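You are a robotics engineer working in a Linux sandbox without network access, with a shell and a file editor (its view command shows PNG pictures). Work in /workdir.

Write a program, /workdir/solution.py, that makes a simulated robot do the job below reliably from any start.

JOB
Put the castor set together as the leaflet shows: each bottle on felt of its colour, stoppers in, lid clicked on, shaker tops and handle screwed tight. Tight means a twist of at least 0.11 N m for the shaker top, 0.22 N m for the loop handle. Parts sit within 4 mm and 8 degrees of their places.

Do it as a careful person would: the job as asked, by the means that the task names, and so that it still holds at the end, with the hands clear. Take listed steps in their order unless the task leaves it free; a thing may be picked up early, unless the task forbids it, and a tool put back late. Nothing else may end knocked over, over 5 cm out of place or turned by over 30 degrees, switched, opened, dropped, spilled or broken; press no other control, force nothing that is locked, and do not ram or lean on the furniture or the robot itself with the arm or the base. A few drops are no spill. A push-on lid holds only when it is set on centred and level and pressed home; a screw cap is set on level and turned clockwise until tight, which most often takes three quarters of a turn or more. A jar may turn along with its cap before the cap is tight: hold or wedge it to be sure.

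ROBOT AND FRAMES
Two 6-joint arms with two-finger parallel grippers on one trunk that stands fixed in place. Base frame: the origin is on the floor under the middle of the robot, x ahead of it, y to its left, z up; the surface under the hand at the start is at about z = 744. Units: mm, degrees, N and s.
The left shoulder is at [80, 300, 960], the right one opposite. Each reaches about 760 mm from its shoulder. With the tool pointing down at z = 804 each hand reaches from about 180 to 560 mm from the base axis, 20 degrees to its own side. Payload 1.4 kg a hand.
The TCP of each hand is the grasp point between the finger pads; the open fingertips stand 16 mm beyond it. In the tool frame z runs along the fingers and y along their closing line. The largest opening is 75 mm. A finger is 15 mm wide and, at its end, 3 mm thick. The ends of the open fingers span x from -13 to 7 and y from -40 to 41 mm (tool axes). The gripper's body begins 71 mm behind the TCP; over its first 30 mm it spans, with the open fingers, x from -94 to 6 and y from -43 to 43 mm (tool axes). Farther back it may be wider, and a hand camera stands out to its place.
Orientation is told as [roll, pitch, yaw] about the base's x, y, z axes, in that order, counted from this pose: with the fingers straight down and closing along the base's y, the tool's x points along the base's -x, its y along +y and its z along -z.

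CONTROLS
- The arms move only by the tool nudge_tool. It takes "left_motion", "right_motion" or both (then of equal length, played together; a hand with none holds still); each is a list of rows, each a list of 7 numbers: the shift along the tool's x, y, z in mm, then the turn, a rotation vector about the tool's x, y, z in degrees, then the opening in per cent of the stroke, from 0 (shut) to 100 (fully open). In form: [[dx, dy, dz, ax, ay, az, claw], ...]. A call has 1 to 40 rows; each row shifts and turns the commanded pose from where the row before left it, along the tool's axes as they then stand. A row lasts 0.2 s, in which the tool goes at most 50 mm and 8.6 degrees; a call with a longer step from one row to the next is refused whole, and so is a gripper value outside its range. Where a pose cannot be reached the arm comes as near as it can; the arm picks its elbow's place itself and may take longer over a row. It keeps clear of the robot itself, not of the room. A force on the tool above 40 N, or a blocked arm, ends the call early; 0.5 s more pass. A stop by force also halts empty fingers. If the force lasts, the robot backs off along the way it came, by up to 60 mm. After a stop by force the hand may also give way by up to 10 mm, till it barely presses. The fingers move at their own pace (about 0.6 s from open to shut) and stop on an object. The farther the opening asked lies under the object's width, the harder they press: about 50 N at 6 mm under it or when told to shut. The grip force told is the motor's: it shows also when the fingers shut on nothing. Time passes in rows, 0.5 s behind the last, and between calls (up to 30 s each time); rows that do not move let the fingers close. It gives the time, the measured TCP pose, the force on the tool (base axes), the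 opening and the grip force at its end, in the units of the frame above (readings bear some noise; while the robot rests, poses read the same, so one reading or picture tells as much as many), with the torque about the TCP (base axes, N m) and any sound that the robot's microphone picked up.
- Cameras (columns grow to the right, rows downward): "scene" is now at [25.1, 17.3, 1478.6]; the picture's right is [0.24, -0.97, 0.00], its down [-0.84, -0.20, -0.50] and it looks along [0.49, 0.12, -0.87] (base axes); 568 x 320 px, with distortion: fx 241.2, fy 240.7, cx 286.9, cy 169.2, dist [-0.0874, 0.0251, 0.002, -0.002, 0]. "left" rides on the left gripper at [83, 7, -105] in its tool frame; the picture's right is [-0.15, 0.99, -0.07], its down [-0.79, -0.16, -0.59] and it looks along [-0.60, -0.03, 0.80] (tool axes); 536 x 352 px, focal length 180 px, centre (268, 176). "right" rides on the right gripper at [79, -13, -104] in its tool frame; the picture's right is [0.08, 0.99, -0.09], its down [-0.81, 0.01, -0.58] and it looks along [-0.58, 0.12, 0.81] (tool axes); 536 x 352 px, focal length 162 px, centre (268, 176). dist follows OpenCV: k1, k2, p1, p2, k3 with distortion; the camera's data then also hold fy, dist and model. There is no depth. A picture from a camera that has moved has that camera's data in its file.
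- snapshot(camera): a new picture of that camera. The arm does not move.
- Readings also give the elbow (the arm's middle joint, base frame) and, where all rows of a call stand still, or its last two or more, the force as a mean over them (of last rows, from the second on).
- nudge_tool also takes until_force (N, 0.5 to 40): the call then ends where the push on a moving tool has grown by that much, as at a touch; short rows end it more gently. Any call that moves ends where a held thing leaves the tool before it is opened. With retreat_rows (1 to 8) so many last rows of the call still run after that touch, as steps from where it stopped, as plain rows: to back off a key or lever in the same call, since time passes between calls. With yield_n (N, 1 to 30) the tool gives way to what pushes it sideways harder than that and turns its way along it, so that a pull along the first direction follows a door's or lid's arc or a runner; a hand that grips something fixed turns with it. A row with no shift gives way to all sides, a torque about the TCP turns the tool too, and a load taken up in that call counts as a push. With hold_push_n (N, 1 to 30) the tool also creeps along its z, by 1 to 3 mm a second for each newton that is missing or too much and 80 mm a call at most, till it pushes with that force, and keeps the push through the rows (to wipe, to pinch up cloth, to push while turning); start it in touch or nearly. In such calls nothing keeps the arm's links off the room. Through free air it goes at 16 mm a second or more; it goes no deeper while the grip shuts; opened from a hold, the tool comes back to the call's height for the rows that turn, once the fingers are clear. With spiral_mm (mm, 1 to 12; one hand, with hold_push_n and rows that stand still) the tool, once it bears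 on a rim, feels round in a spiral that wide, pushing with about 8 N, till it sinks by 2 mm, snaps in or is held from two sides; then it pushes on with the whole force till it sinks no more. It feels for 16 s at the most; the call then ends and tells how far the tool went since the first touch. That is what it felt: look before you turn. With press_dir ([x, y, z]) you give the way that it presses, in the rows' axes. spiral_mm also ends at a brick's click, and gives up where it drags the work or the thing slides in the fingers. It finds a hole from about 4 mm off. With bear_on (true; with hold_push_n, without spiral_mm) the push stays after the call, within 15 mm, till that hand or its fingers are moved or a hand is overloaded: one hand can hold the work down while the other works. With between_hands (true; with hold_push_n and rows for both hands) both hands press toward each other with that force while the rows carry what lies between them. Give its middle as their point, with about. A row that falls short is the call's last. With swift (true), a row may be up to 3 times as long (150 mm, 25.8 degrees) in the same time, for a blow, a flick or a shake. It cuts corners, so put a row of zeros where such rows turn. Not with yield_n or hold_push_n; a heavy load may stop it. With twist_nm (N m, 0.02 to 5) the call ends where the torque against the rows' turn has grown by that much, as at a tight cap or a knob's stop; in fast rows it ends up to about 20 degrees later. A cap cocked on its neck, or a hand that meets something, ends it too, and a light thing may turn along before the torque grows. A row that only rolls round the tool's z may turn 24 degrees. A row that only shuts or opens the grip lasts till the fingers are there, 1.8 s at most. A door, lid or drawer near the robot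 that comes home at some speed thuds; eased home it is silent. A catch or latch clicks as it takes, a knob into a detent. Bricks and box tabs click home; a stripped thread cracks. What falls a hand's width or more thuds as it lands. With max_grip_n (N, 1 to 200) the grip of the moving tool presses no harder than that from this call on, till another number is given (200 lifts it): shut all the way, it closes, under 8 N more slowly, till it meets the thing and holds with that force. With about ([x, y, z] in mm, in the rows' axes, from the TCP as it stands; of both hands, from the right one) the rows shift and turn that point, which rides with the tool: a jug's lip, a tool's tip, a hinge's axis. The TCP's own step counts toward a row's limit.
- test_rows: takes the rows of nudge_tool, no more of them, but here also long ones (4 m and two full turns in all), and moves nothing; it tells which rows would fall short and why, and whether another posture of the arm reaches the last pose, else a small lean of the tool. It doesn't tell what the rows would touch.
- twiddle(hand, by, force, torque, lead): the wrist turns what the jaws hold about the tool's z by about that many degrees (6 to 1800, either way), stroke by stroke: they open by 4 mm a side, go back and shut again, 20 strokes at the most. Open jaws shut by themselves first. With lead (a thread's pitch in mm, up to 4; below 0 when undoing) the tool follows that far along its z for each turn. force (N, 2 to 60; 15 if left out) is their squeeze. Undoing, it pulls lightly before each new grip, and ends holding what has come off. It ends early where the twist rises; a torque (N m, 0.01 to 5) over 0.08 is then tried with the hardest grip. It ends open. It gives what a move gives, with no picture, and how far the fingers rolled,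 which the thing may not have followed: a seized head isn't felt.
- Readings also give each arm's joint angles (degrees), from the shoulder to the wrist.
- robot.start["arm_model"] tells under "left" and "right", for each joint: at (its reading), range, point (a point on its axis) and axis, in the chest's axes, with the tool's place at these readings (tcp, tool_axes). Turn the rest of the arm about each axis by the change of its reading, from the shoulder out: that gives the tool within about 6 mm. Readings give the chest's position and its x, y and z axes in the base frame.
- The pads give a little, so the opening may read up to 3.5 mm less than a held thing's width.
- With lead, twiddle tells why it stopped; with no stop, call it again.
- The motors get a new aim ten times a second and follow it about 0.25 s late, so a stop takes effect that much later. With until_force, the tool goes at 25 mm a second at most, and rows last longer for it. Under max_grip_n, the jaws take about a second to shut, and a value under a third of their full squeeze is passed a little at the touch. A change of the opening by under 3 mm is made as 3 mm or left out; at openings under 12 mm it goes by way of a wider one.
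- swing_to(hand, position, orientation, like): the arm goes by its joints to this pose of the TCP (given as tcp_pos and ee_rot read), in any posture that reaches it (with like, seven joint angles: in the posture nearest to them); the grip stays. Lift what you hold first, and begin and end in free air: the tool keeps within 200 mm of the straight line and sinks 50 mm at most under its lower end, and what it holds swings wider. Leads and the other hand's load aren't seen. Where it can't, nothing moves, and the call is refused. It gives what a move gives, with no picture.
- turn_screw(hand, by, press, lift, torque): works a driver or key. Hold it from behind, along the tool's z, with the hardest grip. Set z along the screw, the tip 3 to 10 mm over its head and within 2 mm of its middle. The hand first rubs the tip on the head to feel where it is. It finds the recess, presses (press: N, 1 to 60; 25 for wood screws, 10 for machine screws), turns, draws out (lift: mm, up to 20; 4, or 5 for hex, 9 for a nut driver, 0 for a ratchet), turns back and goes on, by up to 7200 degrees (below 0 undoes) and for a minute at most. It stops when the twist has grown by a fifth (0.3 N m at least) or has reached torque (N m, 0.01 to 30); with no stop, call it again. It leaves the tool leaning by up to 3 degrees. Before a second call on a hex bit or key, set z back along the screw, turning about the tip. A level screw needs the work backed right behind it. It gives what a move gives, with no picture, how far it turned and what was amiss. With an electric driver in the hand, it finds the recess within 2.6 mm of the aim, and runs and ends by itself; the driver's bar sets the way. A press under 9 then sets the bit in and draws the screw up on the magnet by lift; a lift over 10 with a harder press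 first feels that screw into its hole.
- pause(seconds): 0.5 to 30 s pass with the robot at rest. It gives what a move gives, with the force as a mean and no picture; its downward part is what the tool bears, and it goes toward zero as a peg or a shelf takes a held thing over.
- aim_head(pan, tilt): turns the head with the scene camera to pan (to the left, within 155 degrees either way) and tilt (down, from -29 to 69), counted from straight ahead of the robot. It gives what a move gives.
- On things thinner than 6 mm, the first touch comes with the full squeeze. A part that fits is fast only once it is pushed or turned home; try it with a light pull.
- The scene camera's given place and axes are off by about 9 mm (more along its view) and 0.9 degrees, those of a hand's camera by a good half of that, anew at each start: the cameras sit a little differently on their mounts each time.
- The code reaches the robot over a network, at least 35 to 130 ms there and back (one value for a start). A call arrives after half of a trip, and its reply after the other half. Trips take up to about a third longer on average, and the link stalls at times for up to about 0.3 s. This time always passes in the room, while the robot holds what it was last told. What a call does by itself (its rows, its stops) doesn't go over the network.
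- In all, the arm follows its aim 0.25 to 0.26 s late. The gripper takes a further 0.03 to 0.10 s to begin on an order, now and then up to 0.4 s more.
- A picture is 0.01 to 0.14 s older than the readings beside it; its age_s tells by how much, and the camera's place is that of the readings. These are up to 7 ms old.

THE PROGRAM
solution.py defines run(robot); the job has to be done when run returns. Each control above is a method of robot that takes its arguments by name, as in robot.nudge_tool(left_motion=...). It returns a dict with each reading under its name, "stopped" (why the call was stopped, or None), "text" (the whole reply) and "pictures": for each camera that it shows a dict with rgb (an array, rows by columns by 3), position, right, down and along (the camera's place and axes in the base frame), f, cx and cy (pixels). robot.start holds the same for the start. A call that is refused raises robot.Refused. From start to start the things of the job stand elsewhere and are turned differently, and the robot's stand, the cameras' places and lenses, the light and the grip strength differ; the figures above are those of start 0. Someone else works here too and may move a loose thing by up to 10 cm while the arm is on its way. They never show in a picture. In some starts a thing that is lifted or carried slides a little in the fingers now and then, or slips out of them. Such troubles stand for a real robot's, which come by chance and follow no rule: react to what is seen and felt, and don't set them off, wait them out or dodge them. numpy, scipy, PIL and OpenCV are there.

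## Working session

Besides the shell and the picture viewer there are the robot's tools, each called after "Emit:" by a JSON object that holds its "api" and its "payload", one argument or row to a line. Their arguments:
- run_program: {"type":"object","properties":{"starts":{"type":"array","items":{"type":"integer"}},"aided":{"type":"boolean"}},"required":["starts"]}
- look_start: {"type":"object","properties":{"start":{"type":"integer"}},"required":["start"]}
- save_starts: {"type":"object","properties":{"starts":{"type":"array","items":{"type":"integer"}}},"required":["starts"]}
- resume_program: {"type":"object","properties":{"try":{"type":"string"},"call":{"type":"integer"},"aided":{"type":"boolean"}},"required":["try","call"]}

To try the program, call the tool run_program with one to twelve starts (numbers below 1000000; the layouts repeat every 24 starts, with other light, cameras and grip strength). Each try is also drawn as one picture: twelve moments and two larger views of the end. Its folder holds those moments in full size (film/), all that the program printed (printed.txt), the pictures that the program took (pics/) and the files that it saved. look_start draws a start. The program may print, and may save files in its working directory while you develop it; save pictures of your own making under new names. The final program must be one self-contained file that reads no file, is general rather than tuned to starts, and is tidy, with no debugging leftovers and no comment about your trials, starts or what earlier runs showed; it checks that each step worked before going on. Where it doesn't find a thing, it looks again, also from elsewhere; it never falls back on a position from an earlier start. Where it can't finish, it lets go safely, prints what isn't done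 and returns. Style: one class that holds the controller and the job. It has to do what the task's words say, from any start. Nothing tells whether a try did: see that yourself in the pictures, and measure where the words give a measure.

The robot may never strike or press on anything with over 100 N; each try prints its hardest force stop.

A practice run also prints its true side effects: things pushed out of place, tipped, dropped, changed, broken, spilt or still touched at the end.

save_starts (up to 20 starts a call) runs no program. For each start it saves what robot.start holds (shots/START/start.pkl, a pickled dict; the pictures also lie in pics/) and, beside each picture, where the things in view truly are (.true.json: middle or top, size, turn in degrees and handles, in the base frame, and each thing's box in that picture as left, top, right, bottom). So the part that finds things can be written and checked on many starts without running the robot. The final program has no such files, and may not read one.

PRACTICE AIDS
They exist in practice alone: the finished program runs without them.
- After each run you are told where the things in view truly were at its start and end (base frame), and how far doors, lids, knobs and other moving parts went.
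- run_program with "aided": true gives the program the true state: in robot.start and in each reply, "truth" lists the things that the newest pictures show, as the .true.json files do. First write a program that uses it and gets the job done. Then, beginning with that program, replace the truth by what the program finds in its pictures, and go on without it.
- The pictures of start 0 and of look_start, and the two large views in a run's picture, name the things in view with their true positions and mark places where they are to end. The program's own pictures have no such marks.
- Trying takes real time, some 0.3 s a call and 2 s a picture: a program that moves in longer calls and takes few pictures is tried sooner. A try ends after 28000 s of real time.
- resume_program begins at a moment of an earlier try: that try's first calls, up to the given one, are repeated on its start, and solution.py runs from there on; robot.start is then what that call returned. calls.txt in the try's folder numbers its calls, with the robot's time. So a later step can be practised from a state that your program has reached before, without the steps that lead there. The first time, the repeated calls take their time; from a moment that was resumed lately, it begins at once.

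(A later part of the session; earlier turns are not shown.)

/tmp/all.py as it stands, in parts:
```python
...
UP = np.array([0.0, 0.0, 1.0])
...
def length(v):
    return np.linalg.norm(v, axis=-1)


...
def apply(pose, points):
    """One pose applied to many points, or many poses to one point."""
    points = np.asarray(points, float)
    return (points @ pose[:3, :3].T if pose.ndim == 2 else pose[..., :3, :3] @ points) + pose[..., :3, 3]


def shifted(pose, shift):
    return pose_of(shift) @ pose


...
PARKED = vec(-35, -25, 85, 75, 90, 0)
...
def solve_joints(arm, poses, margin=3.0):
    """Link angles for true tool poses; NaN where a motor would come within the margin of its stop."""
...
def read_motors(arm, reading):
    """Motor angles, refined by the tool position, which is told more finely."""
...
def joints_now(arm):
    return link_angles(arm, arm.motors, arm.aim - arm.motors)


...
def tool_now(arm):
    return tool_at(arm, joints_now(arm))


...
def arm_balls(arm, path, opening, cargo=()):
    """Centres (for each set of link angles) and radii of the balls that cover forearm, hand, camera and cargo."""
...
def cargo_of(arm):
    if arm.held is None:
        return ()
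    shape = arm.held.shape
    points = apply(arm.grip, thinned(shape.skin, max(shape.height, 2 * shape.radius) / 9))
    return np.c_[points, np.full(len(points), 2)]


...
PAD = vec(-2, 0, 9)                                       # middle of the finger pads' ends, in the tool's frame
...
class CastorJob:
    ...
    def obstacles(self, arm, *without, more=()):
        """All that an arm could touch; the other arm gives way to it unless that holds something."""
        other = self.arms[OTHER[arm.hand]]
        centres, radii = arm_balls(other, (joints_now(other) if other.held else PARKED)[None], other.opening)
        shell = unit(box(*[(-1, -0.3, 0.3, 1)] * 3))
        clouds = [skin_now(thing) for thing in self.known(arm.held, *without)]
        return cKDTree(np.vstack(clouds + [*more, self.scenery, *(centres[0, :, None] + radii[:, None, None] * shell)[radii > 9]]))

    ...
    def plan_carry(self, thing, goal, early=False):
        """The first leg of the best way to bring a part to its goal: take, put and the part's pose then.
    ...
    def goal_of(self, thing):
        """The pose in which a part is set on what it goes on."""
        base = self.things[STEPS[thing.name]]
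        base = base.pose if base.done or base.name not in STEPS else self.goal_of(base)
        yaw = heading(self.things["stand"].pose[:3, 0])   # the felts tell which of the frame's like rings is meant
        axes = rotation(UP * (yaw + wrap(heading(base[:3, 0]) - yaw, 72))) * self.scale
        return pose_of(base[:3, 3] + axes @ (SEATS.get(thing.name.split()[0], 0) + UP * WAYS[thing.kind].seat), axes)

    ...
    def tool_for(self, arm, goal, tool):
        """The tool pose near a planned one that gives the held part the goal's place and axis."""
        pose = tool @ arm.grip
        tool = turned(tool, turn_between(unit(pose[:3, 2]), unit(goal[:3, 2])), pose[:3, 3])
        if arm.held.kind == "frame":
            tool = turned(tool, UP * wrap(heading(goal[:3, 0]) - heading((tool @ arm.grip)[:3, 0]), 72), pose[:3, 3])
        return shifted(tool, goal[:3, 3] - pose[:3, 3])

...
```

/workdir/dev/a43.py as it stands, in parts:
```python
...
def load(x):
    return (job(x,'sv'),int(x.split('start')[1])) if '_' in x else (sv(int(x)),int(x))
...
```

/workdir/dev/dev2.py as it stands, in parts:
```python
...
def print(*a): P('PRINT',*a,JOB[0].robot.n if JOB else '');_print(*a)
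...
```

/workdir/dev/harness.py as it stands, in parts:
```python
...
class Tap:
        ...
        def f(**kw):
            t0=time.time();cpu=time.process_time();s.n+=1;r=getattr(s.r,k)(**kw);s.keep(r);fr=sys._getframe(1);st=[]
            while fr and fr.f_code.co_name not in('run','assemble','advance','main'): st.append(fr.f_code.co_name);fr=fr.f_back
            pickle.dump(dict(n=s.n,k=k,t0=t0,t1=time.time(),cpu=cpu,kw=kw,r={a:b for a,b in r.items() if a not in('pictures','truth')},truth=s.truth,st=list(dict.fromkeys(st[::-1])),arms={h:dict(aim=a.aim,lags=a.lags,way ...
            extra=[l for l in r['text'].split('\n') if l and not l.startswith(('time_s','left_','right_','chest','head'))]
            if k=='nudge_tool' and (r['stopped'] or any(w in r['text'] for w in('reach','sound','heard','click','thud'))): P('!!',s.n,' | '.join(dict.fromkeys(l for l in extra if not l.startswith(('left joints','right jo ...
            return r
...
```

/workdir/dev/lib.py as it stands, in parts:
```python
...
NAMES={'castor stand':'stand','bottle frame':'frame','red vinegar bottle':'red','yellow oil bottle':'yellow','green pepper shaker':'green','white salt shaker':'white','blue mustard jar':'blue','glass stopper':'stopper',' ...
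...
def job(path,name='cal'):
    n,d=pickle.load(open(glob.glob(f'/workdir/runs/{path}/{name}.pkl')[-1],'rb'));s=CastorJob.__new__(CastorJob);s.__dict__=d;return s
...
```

Emit:
{"api": "run_program", "payload": {
  "starts": [2,5,9,16,18,21],
  "aided": true
}}

```text
start 2: the program ran to its end; ended at 12044 s after 5768 calls; force stops 0; side effects: none; picture: runs/034_start2/film.png
truly, at the start (base frame, mm): castor stand middle [446.0, 106.0, 790.0], turned -90.0 degrees; bottle frame middle [347.0, -108.0, 763.0], turned 115.0 degrees; red vinegar bottle middle [653.0, 85.0, 801.0], turned -26.0 degrees; yellow oil bottle middle [623.0, 448.0, 801.0], turned 76.0 degrees; green pepper shaker middle [281.0, 149.0, 794.0], turned 9.0 degrees; white salt shaker middle [409.0, 297.0, 794.0], turned -140.0 degrees; blue mustard jar middle [460.0, 403.0, 790.0], turned -79.0 degrees; glass stopper middle [518.0, 271.0, 771.0], turned -130.0 degrees; glass stopper middle [617.0, 44.0, 771.0], turned -177.0 degrees; shaker top middle [675.0, 386.0, 761.0], turned -149.0 degrees; shaker top middle [532.0, 548.0, 761.0], turned -159.0 degrees; mustard lid middle [446.0, 518.0, 766.0], turned -106.0 degrees; loop handle middle [565.0, -262.0, 763.0], turned 46.0 degrees; stopper holder middle [488.0, -135.0, 763.0], turned -83.0 degrees
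truly, at the end (base frame, mm): castor stand middle [440.0, 106.0, 790.0], turned -96.0 degrees; bottle frame middle [444.0, 108.0, 808.0], turned 121.0 degrees; red vinegar bottle middle [486.0, 132.0, 816.0], turned 16.0 degrees; yellow oil bottle middle [480.0, 70.0, 816.0], turned 34.0 degrees; green pepper shaker middle [418.0, 57.0, 809.0], turned -1.0 degrees; white salt shaker middle [428.0, 157.0, 809.0], turned -65.0 degrees; blue mustard jar middle [385.0, 111.0, 805.0], turned -136.0 degrees; glass stopper middle [480.0, 70.0, 874.0], turned -172.0 degrees; glass stopper middle [486.0, 132.0, 874.0], turned -91.0 degrees; shaker top middle [428.0, 158.0, 855.0], turned -33.0 degrees; shaker top middle [521.0, 490.0, 761.0], turned -168.0 degrees; mustard lid middle [385.0, 111.0, 852.0], turned -171.0 degrees; loop handle middle [440.0, 106.0, 890.0], turned -134.0 degrees
Trying again: the top 1 does not get tight.
Trying again: the top 1 does not get tight.
Trying again: the top 1 does not get tight.
Trying again: the top 1 does not get tight.
Trying again: the top 1 does not get tight.
Trying again: the top 1 does not get tight.
Trying again: the top 1 does not get tight.
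Trying again: the top 1 does not get tight.
Trying again: the top 1 does not get tight.
Trying again: the top 2 is not where it was.
Trying again: the left arm was stopped on its way.
Trying again: the hand does not get to the top 2.
Trying again: the hand does not get to the top 2.
Trying again: the hand does not get to the top 2.
Trying again: the hand does not get to the top 2.
Trying again: the hand does not get to the top 2.
Trying again: the hand does not get to the top 2.
Trying again: the hand does not get to the top 2.
Trying again: the hand does not get to the lid.
Trying again: the hand does not get to the lid.
Trying again: the hand does not get to the lid.
Trying again: the hand does not get to the lid.
Trying again: the hand does not get to the lid.
Trying again: the blue jar is not where it was.
Trying again: the yellow bottle is not where it was.
Trying again: the green shaker is not where it was.
Trying again: the stopper 1 is not where it was.
Trying again: the stopper 2 is not where it was.
Not done: top 2.

start 5: the program ran to its end; ended at 3182 s after 1400 calls; force stops 0; side effects: none; picture: runs/034_start5/film.png
truly, at the start (base frame, mm): castor stand middle [573.0, 48.0, 776.0], turned 173.0 degrees; bottle frame middle [339.0, -133.0, 747.0], turned -111.0 degrees; red vinegar bottle middle [414.0, 320.0, 787.0], turned 109.0 degrees; yellow oil bottle middle [574.0, 240.0, 787.0], turned 180.0 degrees; green pepper shaker middle [580.0, 483.0, 780.0], turned 161.0 degrees; white salt shaker middle [349.0, 150.0, 780.0], turned 17.0 degrees; blue mustard jar middle [511.0, 263.0, 775.0], turned 85.0 degrees; glass stopper middle [568.0, -330.0, 755.0], turned -48.0 degrees; glass stopper middle [461.0, -178.0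, 755.0], turned -169.0 degrees; shaker top middle [391.0, 34.0, 744.0], turned 15.0 degrees; shaker top middle [377.0, 417.0, 744.0], turned 27.0 degrees; mustard lid middle [331.0, 205.0, 749.0], turned 68.0 degrees; loop handle middle [601.0, -190.0, 745.0], turned -34.0 degrees; stopper holder middle [528.0, -219.0, 747.0], turned -98.0 degrees
truly, at the end (base frame, mm): castor stand middle [573.0, 47.0, 776.0], turned 173.0 degrees; bottle frame middle [569.0, 43.0, 796.0], turned -43.0 degrees; red vinegar bottle middle [356.0, 527.0, 787.0], turned 144.0 degrees; yellow oil bottle middle [533.0, 5.0, 804.0], turned 143.0 degrees; green pepper shaker middle [521.0, 73.0, 797.0], turned 50.0 degrees; white salt shaker middle [632.0, 58.0, 797.0], turned 32.0 degrees; blue mustard jar middle [580.0, 105.0, 792.0], turned 72.0 degrees; glass stopper middle [533.0, 4.0, 867.0], turned 17.0 degrees; glass stopper middle [461.0, -178.0, 755.0], turned -169.0 degrees; shaker top middle [678.0, -44.0, 744.0], turned -33.0 degrees; shaker top middle [521.0, 73.0, 846.0], turned -113.0 degrees; mustard lid middle [580.0, 105.0, 843.0], turned 108.0 degrees; loop handle middle [573.0, 47.0, 884.0], turned 71.0 degrees
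Trying again: there is no free way for the left arm.
Trying again: there is no free way for the left arm.
Trying again: there is no free way for the left arm.
Trying again: there is no free way for the left arm.
Trying again: the red bottle is not where it was.
Trying again: there is no free way for the left arm.
Trying again: there is no free way for the left arm.
Trying again: there is no free way for the left arm.
Trying again: there is no free way for the left arm.
Trying again: the yellow bottle is not where it was.
Trying again: the stopper 1 is not where it was.
Trying again: the top 1 has slipped out of the fingers.
Trying again: the fingers missed the top 1.
Trying again: the top 1 is not where it was.
Trying again: no grip brings the top 1 to its place.
Trying again: no grip brings the top 1 to its place.
Trying again: no grip brings the top 1 to its place.
Trying again: no grip brings the top 1 to its place.
Trying again: no grip brings the top 1 to its place.
Trying again: no grip brings the top 1 to its place.
Not done: red bottle, stopper 2, top 1.

start 9: the program ran to its end; ended at 2860 s after 1415 calls; force stops 0; side effects: none; picture: runs/034_start9/film.png
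truly, at the start (base frame, mm): castor stand middle [524.0, 71.0, 784.0], turned -99.0 degrees; bottle frame middle [406.0, -130.0, 756.0], turned -143.0 degrees; red vinegar bottle middle [670.0, 371.0, 795.0], turned 84.0 degrees; yellow oil bottle middle [496.0, 463.0, 795.0], turned -164.0 degrees; green pepper shaker middle [332.0, 102.0, 787.0], turned 66.0 degrees; white salt shaker middle [661.0, 291.0, 787.0], turned 50.0 degrees; blue mustard jar middle [395.0, 180.0, 783.0], turned 99.0 degrees; glass stopper middle [667.0, 76.0, 764.0], turned -52.0 degrees; glass stopper middle [663.0, 26.0, 764.0], turned -15.0 degrees; shaker top middle [385.0, 32.0, 753.0], turned -43.0 degrees; shaker top middle [391.0, 383.0, 753.0], turned 28.0 degrees; mustard lid middle [575.0, 252.0, 758.0], turned 105.0 degrees; loop handle middle [628.0, -316.0, 752.0], turned -32.0 degrees; stopper holder middle [564.0, -259.0, 756.0], turned -111.0 degrees
truly, at the end (base frame, mm): castor stand middle [524.0, 71.0, 784.0], turned -100.0 degrees; bottle frame middle [519.0, 72.0, 803.0], turned -100.0 degrees; red vinegar bottle middle [574.0, 95.0, 811.0], turned 68.0 degrees; yellow oil bottle middle [563.0, 32.0, 811.0], turned 150.0 degrees; green pepper shaker middle [497.0, 22.0, 804.0], turned -9.0 degrees; white salt shaker middle [516.0, 128.0, 804.0], turned -6.0 degrees; blue mustard jar middle [469.0, 81.0, 800.0], turned 83.0 degrees; glass stopper middle [575.0, 95.0, 871.0], turned -52.0 degrees; glass stopper middle [564.0, 32.0, 871.0], turned -47.0 degrees; shaker top middle [516.0, 128.0, 851.0], turned -99.0 degrees; shaker top middle [497.0, 22.0, 851.0], turned -139.0 degrees; mustard lid middle [469.0, 81.0, 848.0], turned 75.0 degrees; loop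 handle middle [524.0, 71.0, 888.0], turned -86.0 degrees
Trying again: the top 1 is not where it was.
Trying again: the hand does not get to the top 2.
The castor set is assembled.

start 16: the program ran to its end; ended at 2986 s after 1511 calls; force stops 0; side effects: none; picture: runs/034_start16/film.png
truly, at the start (base frame, mm): castor stand middle [424.0, 189.0, 776.0], turned -119.0 degrees; bottle frame middle [425.0, -224.0, 746.0], turned -60.0 degrees; red vinegar bottle middle [381.0, 344.0, 787.0], turned -170.0 degrees; yellow oil bottle middle [252.0, 417.0, 787.0], turned 18.0 degrees; green pepper shaker middle [598.0, 348.0, 780.0], turned 19.0 degrees; white salt shaker middle [413.0, 448.0, 780.0], turned 97.0 degrees; blue mustard jar middle [258.0, 326.0, 775.0], turned -66.0 degrees; glass stopper middle [564.0, -153.0, 768.0], turned 54.0 degrees; glass stopper middle [602.0, 193.0, 755.0], turned 43.0 degrees; shaker top middle [345.0, 505.0, 744.0], turned 72.0 degrees; shaker top middle [415.0, 549.0, 744.0], turned 84.0 degrees; mustard lid middle [592.0, 285.0, 749.0], turned 7.0 degrees; loop handle middle [677.0, -42.0, 742.0], turned -105.0 degrees; stopper holder middle [578.0, -89.0, 746.0], turned -79.0 degrees
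truly, at the end (base frame, mm): castor stand middle [424.0, 190.0, 776.0], turned -119.0 degrees; bottle frame middle [421.0, 186.0, 796.0], turned -46.0 degrees; red vinegar bottle middle [483.0, 197.0, 805.0], turned 155.0 degrees; yellow oil bottle middle [450.0, 136.0, 805.0], turned -31.0 degrees; green pepper shaker middle [384.0, 146.0, 800.0], turned -90.0 degrees; white salt shaker middle [437.0, 248.0, 797.0], turned -21.0 degrees; blue mustard jar middle [373.0, 219.0, 793.0], turned -101.0 degrees; glass stopper middle [483.0, 197.0, 868.0], turned 80.0 degrees; glass stopper middle [449.0, 136.0, 868.0], turned 55.0 degrees; shaker top middle [437.0, 248.0, 848.0], turned -161.0 degrees; shaker top middle [392.0, 139.0, 849.0], turned 179.0 degrees; mustard lid middle [373.0, 219.0, 844.0], turned 3.0 degrees; loop handle middle [424.0, 190.0, 886.0], turned 12.0 degrees
Trying again: the handle does not go into its seat.
Trying again: the handle is not where it was.
Trying again: no grip brings the frame to its place.
Trying again: no grip brings the frame to its place.
Trying again: no grip brings the frame to its place.
Trying again: no grip brings the frame to its place.
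Trying again: no grip brings the frame to its place.
Trying again: no grip brings the frame to its place.
Trying again: no grip brings the frame to its place.
Trying again: no grip brings the frame to its place.
Not done: frame, yellow bottle, blue jar, white shaker, top 1, lid, handle.

start 18: the program ran to its end; ended at 2526 s after 1244 calls; force stops 0; side effects: none; picture: runs/034_start18/film.png
truly, at the start (base frame, mm): castor stand middle [477.0, -39.0, 778.0], turned -101.0 degrees; bottle frame middle [357.0, -226.0, 750.0], turned 4.0 degrees; red vinegar bottle middle [438.0, 212.0, 789.0], turned 105.0 degrees; yellow oil bottle middle [528.0, 289.0, 789.0], turned 178.0 degrees; green pepper shaker middle [713.0, 55.0, 782.0], turned 158.0 degrees; white salt shaker middle [338.0, 79.0, 782.0], turned -109.0 degrees; blue mustard jar middle [510.0, 179.0, 777.0], turned -74.0 degrees; glass stopper middle [547.0, -198.0, 758.0], turned -76.0 degrees; glass stopper middle [561.0, -447.0, 758.0], turned 70.0 degrees; shaker top middle [324.0, -35.0, 747.0], turned 76.0 degrees; shaker top middle [412.0, 374.0, 747.0], turned -154.0 degrees; mustard lid middle [373.0, 301.0, 752.0], turned 156.0 degrees; loop handle middle [612.0, -308.0, 746.0], turned -7.0 degrees; stopper holder middle [499.0, -304.0, 750.0], turned -85.0 degrees; leaflet middle [383.0, 806.0, 868.0], turned 173.0 degrees
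truly, at the end (base frame, mm): castor stand middle [477.0, -39.0, 778.0], turned -101.0 degrees; bottle frame middle [481.0, -43.0, 797.0], turned 43.0 degrees; red vinegar bottle middle [529.0, -14.0, 805.0], turned 83.0 degrees; yellow oil bottle middle [516.0, -79.0, 805.0], turned 130.0 degrees; green pepper shaker middle [449.0, -89.0, 798.0], turned 42.0 degrees; white salt shaker middle [471.0, 19.0, 798.0], turned -161.0 degrees; blue mustard jar middle [422.0, -27.0, 794.0], turned -107.0 degrees; glass stopper middle [529.0, -14.0, 866.0], turned -63.0 degrees; glass stopper middle [516.0, -79.0, 866.0], turned 112.0 degrees; shaker top middle [449.0, -89.0, 846.0], turned -70.0 degrees; shaker top middle [471.0, 19.0, 846.0], turned 52.0 degrees; mustard lid middle [422.0, -27.0, 843.0], turned 109.0 degrees; loop handle middle [477.0, -39.0, 883.0], turned 165.0 degrees
The castor set is assembled.

start 21: the program crashed; ended at 361 s after 168 calls; force stops 0; side effects: castor oil is still touched; picture: runs/034_start21/film.png
truly, at the start (base frame, mm): castor stand middle [449.0, -150.0, 776.0], turned -108.0 degrees; bottle frame middle [236.0, -446.0, 746.0], turned -51.0 degrees; red vinegar bottle middle [412.0, 101.0, 787.0], turned 154.0 degrees; yellow oil bottle middle [441.0, 168.0, 787.0], turned 125.0 degrees; green pepper shaker middle [500.0, 82.0, 780.0], turned 6.0 degrees; white salt shaker middle [615.0, -195.0, 780.0], turned 59.0 degrees; blue mustard jar middle [506.0, -31.0, 775.0], turned 16.0 degrees; glass stopper middle [443.0, -471.0, 768.0], turned 134.0 degrees; glass stopper middle [536.0, -453.0, 755.0], turned 153.0 degrees; shaker top middle [395.0, 6.0, 744.0], turned 18.0 degrees; shaker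 top middle [316.0, -64.0, 744.0], turned 31.0 degrees; mustard lid middle [598.0, 102.0, 749.0], turned 164.0 degrees; loop handle middle [334.0, -285.0, 742.0], turned 9.0 degrees; stopper holder middle [451.0, -380.0, 746.0], turned -88.0 degrees
truly, at the end (base frame, mm): castor stand middle [449.0, -150.0, 776.0], turned -108.0 degrees; bottle frame middle [448.0, -145.0, 796.0], turned -178.0 degrees; red vinegar bottle middle [412.0, 101.0, 787.0], turned 154.0 degrees; yellow oil bottle middle [440.0, 169.0, 811.0], turned 124.0 degrees; green pepper shaker middle [500.0, 82.0, 780.0], turned 6.0 degrees; white salt shaker middle [615.0, -195.0, 780.0], turned 59.0 degrees; blue mustard jar middle [506.0, -31.0, 775.0], turned 16.0 degrees; glass stopper middle [443.0, -471.0, 768.0], turned 134.0 degrees; glass stopper middle [536.0, -453.0, 755.0], turned 153.0 degrees; shaker top middle [395.0, 6.0, 744.0], turned 18.0 degrees; shaker top middle [316.0, -64.0, 744.0], turned 31.0 degrees; mustard lid middle [598.0, 102.0, 749.0], turned 164.0 degrees; loop handle middle [334.0, -285.0, 742.0], turned 9.0 degrees
e is no free way for the right arm.
Trying again: there is no free way for the right arm.
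Trying again: there is no free way for the right arm.
Trying again: there is no free way for the right arm.
Trying again: there is no free way for the right arm.
Trying again: there is no free way for the right arm.
Trying again: there is no free way for the right arm.
Trying again: there is no free way for the right arm.
Trying again: there is no free way for the right arm.
Trying again: there is no free way for the right arm.
Trying again: there is no free way for the right arm.
Trying again: there is no free way for the right arm.
Trying again: there is no free way for the right arm.
Trying again: there is no free way for the right arm.
Trying again: there is no free way for the right arm.
Trying again: there is no free way for the right arm.
Traceback (most recent call last):
  File "solution.py", line 2049, in run
    def run(robot): main(robot)
                    ~~~~^^^^^^^
  File "solution.py", line 2050, in main
    def main(robot): Dev(Tap(robot)).run()
                     ~~~~~~~~~~~~~~~~~~~^^
  File "solution.py", line 1954, in run
    self.check_set()
    ~~~~~~~~~~~~~~^^
  File "solution.py", line 1937, in check_set
    self.refit(views, self.things["stand"], lately=False)
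    ~~~~~~~~~~^^^^^^^^^^^^^^^^^^^^^^^^^^^^^^^^^^^^^^^^^^^
  File "solution.py", line 2020, in refit
    r=super().refit(views,t,*a,**k);f=FITS[-1];P('  fit' if r else 'LOST',s.robot.n,t.name,len(views),f.step[:6 if t.kind in('frame','stand','handle') else 3],int(100*f.score),int(100*(f.latest or 0)),s.tr(t,f.pose));return r
  File "solution.py", line 1519, in refit
    fit = refine(views, thing.kind, thing.pose, others, reach + 2)
  File "solution.py", line 1993, in refine
    f=_refine(views,kind,*a,**k);FITS[:]=[f];return f
  File "solution.py", line 927, in refine
    return fit_shape(views, shape, pose, [reach, reach, 4, 0, 0, 4 * (WAYS[kind].symmetry < ROUND)], others, trust=0.02)
  File "solution.py", line 839, in fit_shape
    return Record(pose=changes(best[:1])[0] @ pose, step=best[0], score=scores(best[:1])[0], count=count)
                                                                        ~~~~~~~~~~~~~~~~^^^
TypeError: 'float' object is not subscriptable
```

```bash
cd /workdir; grep -H VERDICT runs/034_*/log.txt | cut -c6-; cat >> dev/lib.py <<'E'
def calls(run):
    out={};f=open(f'/workdir/runs/{run}/calls.pkl','rb')
    while True:
        try: c=Record(**pickle.load(f));out[c.n]=c
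        except EOFError: return out
def state(s,c):
    for h,a in s.arms.items():
        a.__dict__.update(c.arms[h]);a.motors=read_motors(a,c.r);a.opening=c.r[h+'_grip_width']
def last(run,n=1e9): return job(run,'c%d'%max(k for k in(int(f.split('/c')[-1][:-4]) for f in glob.glob(f'/workdir/runs/{run}/c[0-9]*.pkl')) if k<=n))
def trace(run,n0,n1,hand,*names,more=None):
    C=calls(run);s=last(run,n0);a=s.arms[hand];f=lambda v,d=0:' '.join('%.*f'%(d,x) for x in v)
    for n in range(n0,n1+1):
        c=C[n]
        if c.k=='snapshot': continue
        state(s,c);T=tool_now(a);p=apply(T,PAD)
        X=[min([x for x in c.truth if NAMES.get(x['name'])==m],key=lambda x:length(p-x['centre']),default=None) for m in names]
        print(n,[x for x in c.st if x not in('drive','follow')][-1][:7],f(p,1),'F',f(c.r[hand+'_wrist_force']),'o%.0f'%a.opening,*['| '+f(x['centre'])+' t%s'%x['tilt'] for x in X if x],more(s,a,c) if more else '')
E
cd dev; export OPENBLAS_NUM_THREADS=1; cat > t.py <<'E'
from lib import *
import collections
for r in('034_start18','034_start9'):
    C=calls(r);L=list(C.values());print(r,'wall',L[-1].t1-L[0].t0,'in calls',sum(c.t1-c.t0 for c in L),'cpu',L[-1].cpu,{k:round(np.mean([c.t1-c.t0 for c in L if c.k==k]),2) for k in('snapshot','nudge_tool')})
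    K=collections.Counter()
    for a,b in zip(L,L[1:]): K['>'.join(b.st[-4:])]+=b.cpu-a.cpu
    print([(k,int(v)) for k,v in K.most_common(6)])
E
python3 t.py; awk '/^# TOP 1/,0' ../runs/034_start2/log.txt | head -32 | cut -c1-150
```

```text
034_start16/log.txt:VERDICT y 1 1/-1; r 0 0/-1; w 2 0/1; g 5 11/-1; b 1 0/0 handle 0/0 tilt 12
034_start18/log.txt:VERDICT y 1 0/0; r 1 0/0; w 2 0/-0; g 1 0/-0; b 1 0/0 handle 0/0 tilt 0
034_start2/log.txt:VERDICT y 0 0/-0; r 1 0/-0; w 2 1/-0; g 0 101/-0; b 1 0/0 handle 0/-0 tilt 1
034_start5/log.txt:VERDICT y 1 1/0; r 585 552/17; w 2 112/-1; g 2 0/-1; b 0 0/1 handle 0/-0 tilt 180
034_start9/log.txt:VERDICT y 1 1/-0; r 1 1/-0; w 1 0/-1; g 1 0/-1; b 0 0/-0 handle 0/-0 tilt 0
034_start18 wall 3507.3017559051514 in calls 3026.1379256248474 cpu 292.350966336 {'snapshot': np.float64(0.52), 'nudge_tool': np.float64(2.73)}
[('travel>park>follow>drive', 120), ('regrip>travel>follow>drive', 70), ('visit>travel>follow>drive', 59), ('probe>glide>follow>drive', 10), ('inspect>travel>follow>drive', 8), ('grasp>glide>follow>drive', 5)]
034_start9 wall 3745.0008387565613 in calls 3237.18643784523 cpu 317.472772623 {'snapshot': np.float64(0.53), 'nudge_tool': np.float64(2.55)}
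[('visit>travel>follow>drive', 185), ('regrip>travel>follow>drive', 64), ('travel>park>follow>drive', 20), ('probe>glide>follow>drive', 11), ('inspect>travel>follow>drive', 9), ('grasp>glide>follow>drive', 5)]
# TOP 1 c472 t 958
 plan left 35 35 30.3 cost 5.9 5.1
  fit 478 top 1 3 [-0.5  0.2  1.3] 44 52 e-t [-0.   1.2  2.5] t0 y-149
MOVED [-3.3  0.2 -2.5] [ 0. 11. -0.] 484 29.5 e-t [3.8 1.2 5. ] t1 y-149
MOVED [ 7.7 -0.4  8.6] [ 0. 13. -0.] 490 29.5 e-t [ 6.1 -2.6 -6.1] t11 y177
  fit 490 white shaker 3 [ 0.6 -2.3 -0.1] 42 52 e-t [-0.2 -0.6  1.3] t0 y-160
  press 500 [-0.2 -0.2 -0.5] -2,0,-2.1:5 -1,-0,-2.0:7 -1,-1,-2.4:6 29.5
  press 507 [ 0.4 -0.1  0.6] -0,-1,2.6:4 -0,-1,2.7:7 29.5
  press 518 [-0.3 -0.2  0. ] -0,1,0.6:4 -0,1,0.5:4 -0,0,0.5:7 29.5
  thread 78 e-t [-2.3 -8.1 -4.9] t22 y101
  fit 526 top 1 2 [ 1.9  0.7 -4. ] 41 54 e-t [1.3 0.4 2.7] t0 y101
  stroke 543 l 10 210 o30 15 16 16 10 13 11 11 14 13 15 rel 134 e-t [-0.6 -1.3  1.7] t0 y-109
  stroke 563 l 10 210 o30 10 19 15 13 10 13 8 13 10 9 rel -58 e-t [-0.6 -1.3  0.7] t1 y41
  stroke 583 l 10 210 o30 14 17 18 11 14 14 17 11 11 11 rel 105 e-t [ 0.4 -0.3  0.5] t0 y-168
  stroke 602 l 10 202 o30 15 14 14 15 12 10 13 12 9 rel -84 e-t [ 1.4 -0.3  0.6] t1 y-12
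  stroke 621 l 10 202 o30 20 11 18 8 14 15 10 12 12 rel 83 e-t [-0.6 -1.3  0.6] t0 y146
  stroke 642 l 10 202 o30 14 17 15 18 14 19 8 13 13 rel -101 e-t [ 0.4 -0.3  0.6] t0 y-52
  stroke 662 l 10 202 o30 15 17 16 17 19 13 14 18 16 rel 67 e-t [ 0.4 -1.3  0.6] t0 y105
  stroke 683 l 10 202 o30 9 18 13 9 16 14 10 15 14 rel -120 e-t [ 0.4 -0.3  0.6] t0 y-97
  stroke 703 l 10 210 o30 13 10 13 14 15 15 11 10 11 13 rel 44 e-t [ 0.4 -1.3  0.5] t0 y55
  stroke 723 l 10 210 o30 15 16 19 17 13 18 18 17 17 16 rel -150 e-t [ 0.4 -0.3  0.5] t0 y-154
  stroke 744 l 10 210 o30 12 18 14 16 19 14 17 14 14 14 rel 11 e-t [ 1.4 -0.3  0.5] t1 y-5
  stroke 765 l 10 210 o30 12 13 12 13 9 16 15 14 16 16 rel 172 e-t [ 0.4 -0.3  0.5] t0 y146
  stroke 785 l 10 210 o30 13 11 17 13 13 15 14 14 16 11 rel -25 e-t [ 1.4 -0.3  0.5] t1 y-63
  stroke 805 l 10 210 o30 11 15 13 16 13 14 8 12 11 16 rel 135 e-t [ 0.4 -0.3  0.5] t0 y88
  stroke 824 l 10 202 o30 16 13 11 9 13 16 16 11 15 rel -54 e-t [0.4 0.7 0.6] t0 y-111
  stroke 843 l 10 202 o30 10 15 11 12 10 16 19 17 12 rel 117 e-t [-1.6 -0.3  0.6] t0 y44
  stroke 864 l 10 202 o30 13 14 15 13 16 16 13 17 13 rel -70 e-t [-0.6 -1.3  0.6] t0 y-157
  stroke 883 l 10 202 o30 11 16 15 15 15 16 11 13 15 rel 106 e-t [-0.6 -1.3  0.6] t0 y7
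  stroke 902 l 10 202 o30 13 15 15 15 13 13 11 13 12 rel -83 e-t [-0.6 -1.3  0.6] t0 y165
  stroke 923 l 10 202 o30 11 16 11 11 13 11 14 14 8 rel 87 e-t [-0.6 -1.3  0.6] t0 y-37
  stroke 944 l 10 210 o30 11 16 16 12 10 17 13 15 15 12 rel -109 e-t [-0.6 -0.3  0.5] t0 y114
```

```bash
cd /workdir/dev; export OPENBLAS_NUM_THREADS=1; awk '/^# YELLOW/,0' ../runs/034_start21/log.txt | head -7 | cut -c1-150;  awk '/^# RED/,0' ../runs/034_start5/log.txt | head -12 | cut -c1-150; cat > t.py <<'E'
from lib import *
s=last('034_start21',170);a=s.arms['right'];t=a.held;print(t.name,joints_now(a))
ob=s.obstacles(a);cg=cargo_of(a)
def why(q):
    c,r=arm_balls(a,q[None],a.claw,cg);d,i=ob.query(c[0]);j=(d-r).argmin();return (d-r)[j].round(1),j-len(r),r[j],c[0,j],ob.data[i[j]]
print(why(joints_now(a)),a.claw)
a.held=None;t0=t.pose;t.pose=job('034_start21','c115').things[t.name].pose;tk,put,st=s.plan_carry(t,s.goal_of(t));a.held=t
over=shifted(s.tool_for(a,s.goal_of(t),put.tool),UP*60);q=solve_joints(a,over);print(q,why(q),why(PARKED))
for x in np.linspace(joints_now(a),q,6): print(why(x))
E
python3 t.py
```

```text
# YELLOW BOTTLE c156 t 334
 plan right 35 35 21.5 cost 4.0 3.9
  fit 162 yellow bottle 3 [-0.4  0.3  0.1] 47 41 e-t [-1.3  1.6  2.3] t0 y125
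  held 168 21.7 e-t [-0.5  0.7  1. ] t0 y124
PRINT Trying again: there is no free way for the right arm. 168
# YELLOW BOTTLE c168 t 361
PRINT Trying again: there is no free way for the right arm. 168
# RED BOTTLE c205 t 452
 plan left 40 40 21.2 cost 4.2 4.4
  fit 211 red bottle 3 [2.2 0.2 0. ] 43 41 e-t [ 2.1  1.3 -0.4] t0 y109
  held 217 21.4 e-t [ 2.6 -1.  -0.2] t1 y109
PRINT Trying again: there is no free way for the left arm. 221
# RED BOTTLE c221 t 499
  press 231 [0.6 0.  0.6] -2,-1,2.7:0 -3,-2,-1.5:1 -3,-3,-1.9:4 -4,-2,-2.1:8 21.4
 plan left 40 40 21.2 cost 4.2 4.4
  fit 240 red bottle 3 [-3.2 -2.6  0.2] 38 39 e-t [-2.4 -1.   1.2] t0 y154
  held 246 21.4 e-t [-2.2 -1.5  1.5] t0 y154
PRINT Trying again: there is no free way for the left arm. 250
# RED BOTTLE c250 t 574
yellow bottle [51.52 59.5  46.81 39.79 93.4   5.82]
(np.float64(30.1), np.int64(-108), np.float64(2.0), array([434.5 , 149.87, 759.34]), array([421.08, 120.77, 758.06])) 0.0
[ 14.6   16.39 104.56  25.39  93.7    5.65] (np.float64(17.9), np.int64(-106), np.float64(2.0), array([ 486.5 , -214.93,  812.11]), array([ 485.88, -220.66,  793.1 ])) (np.float64(142.2), np.int64(-1), np.float64(52.0), array([ -19.94, -247.33, 1198.8 ]), array([  11.55, -275.46, 1009.2 ]))
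(np.float64(30.1), np.int64(-108), np.float64(2.0), array([434.5 , 149.87, 759.34]), array([421.08, 120.77, 758.06]))
(np.float64(-1.5), np.int64(-91), np.float64(2.0), array([480.08,  80.01, 788.83]), array([479.86,  80.46, 788.66]))
(np.float64(14.1), np.int64(-107), np.float64(2.0), array([500.01,   6.07, 792.61]), array([500.08, -10.03, 792.06]))
(np.float64(-0.9), np.int64(-101), np.float64(2.0), array([495.46, -40.72, 807.37]), array([494.68, -40.81, 806.6 ]))
(np.float64(16.6), np.int64(-94), np.float64(2.0), array([ 522.98, -121.19,  810.92]), array([ 528.04, -119.43,  793.1 ]))
(np.float64(17.9), np.int64(-106), np.float64(2.0), array([ 486.5 , -214.93,  812.11]), array([ 485.88, -220.66,  793.1 ]))
```

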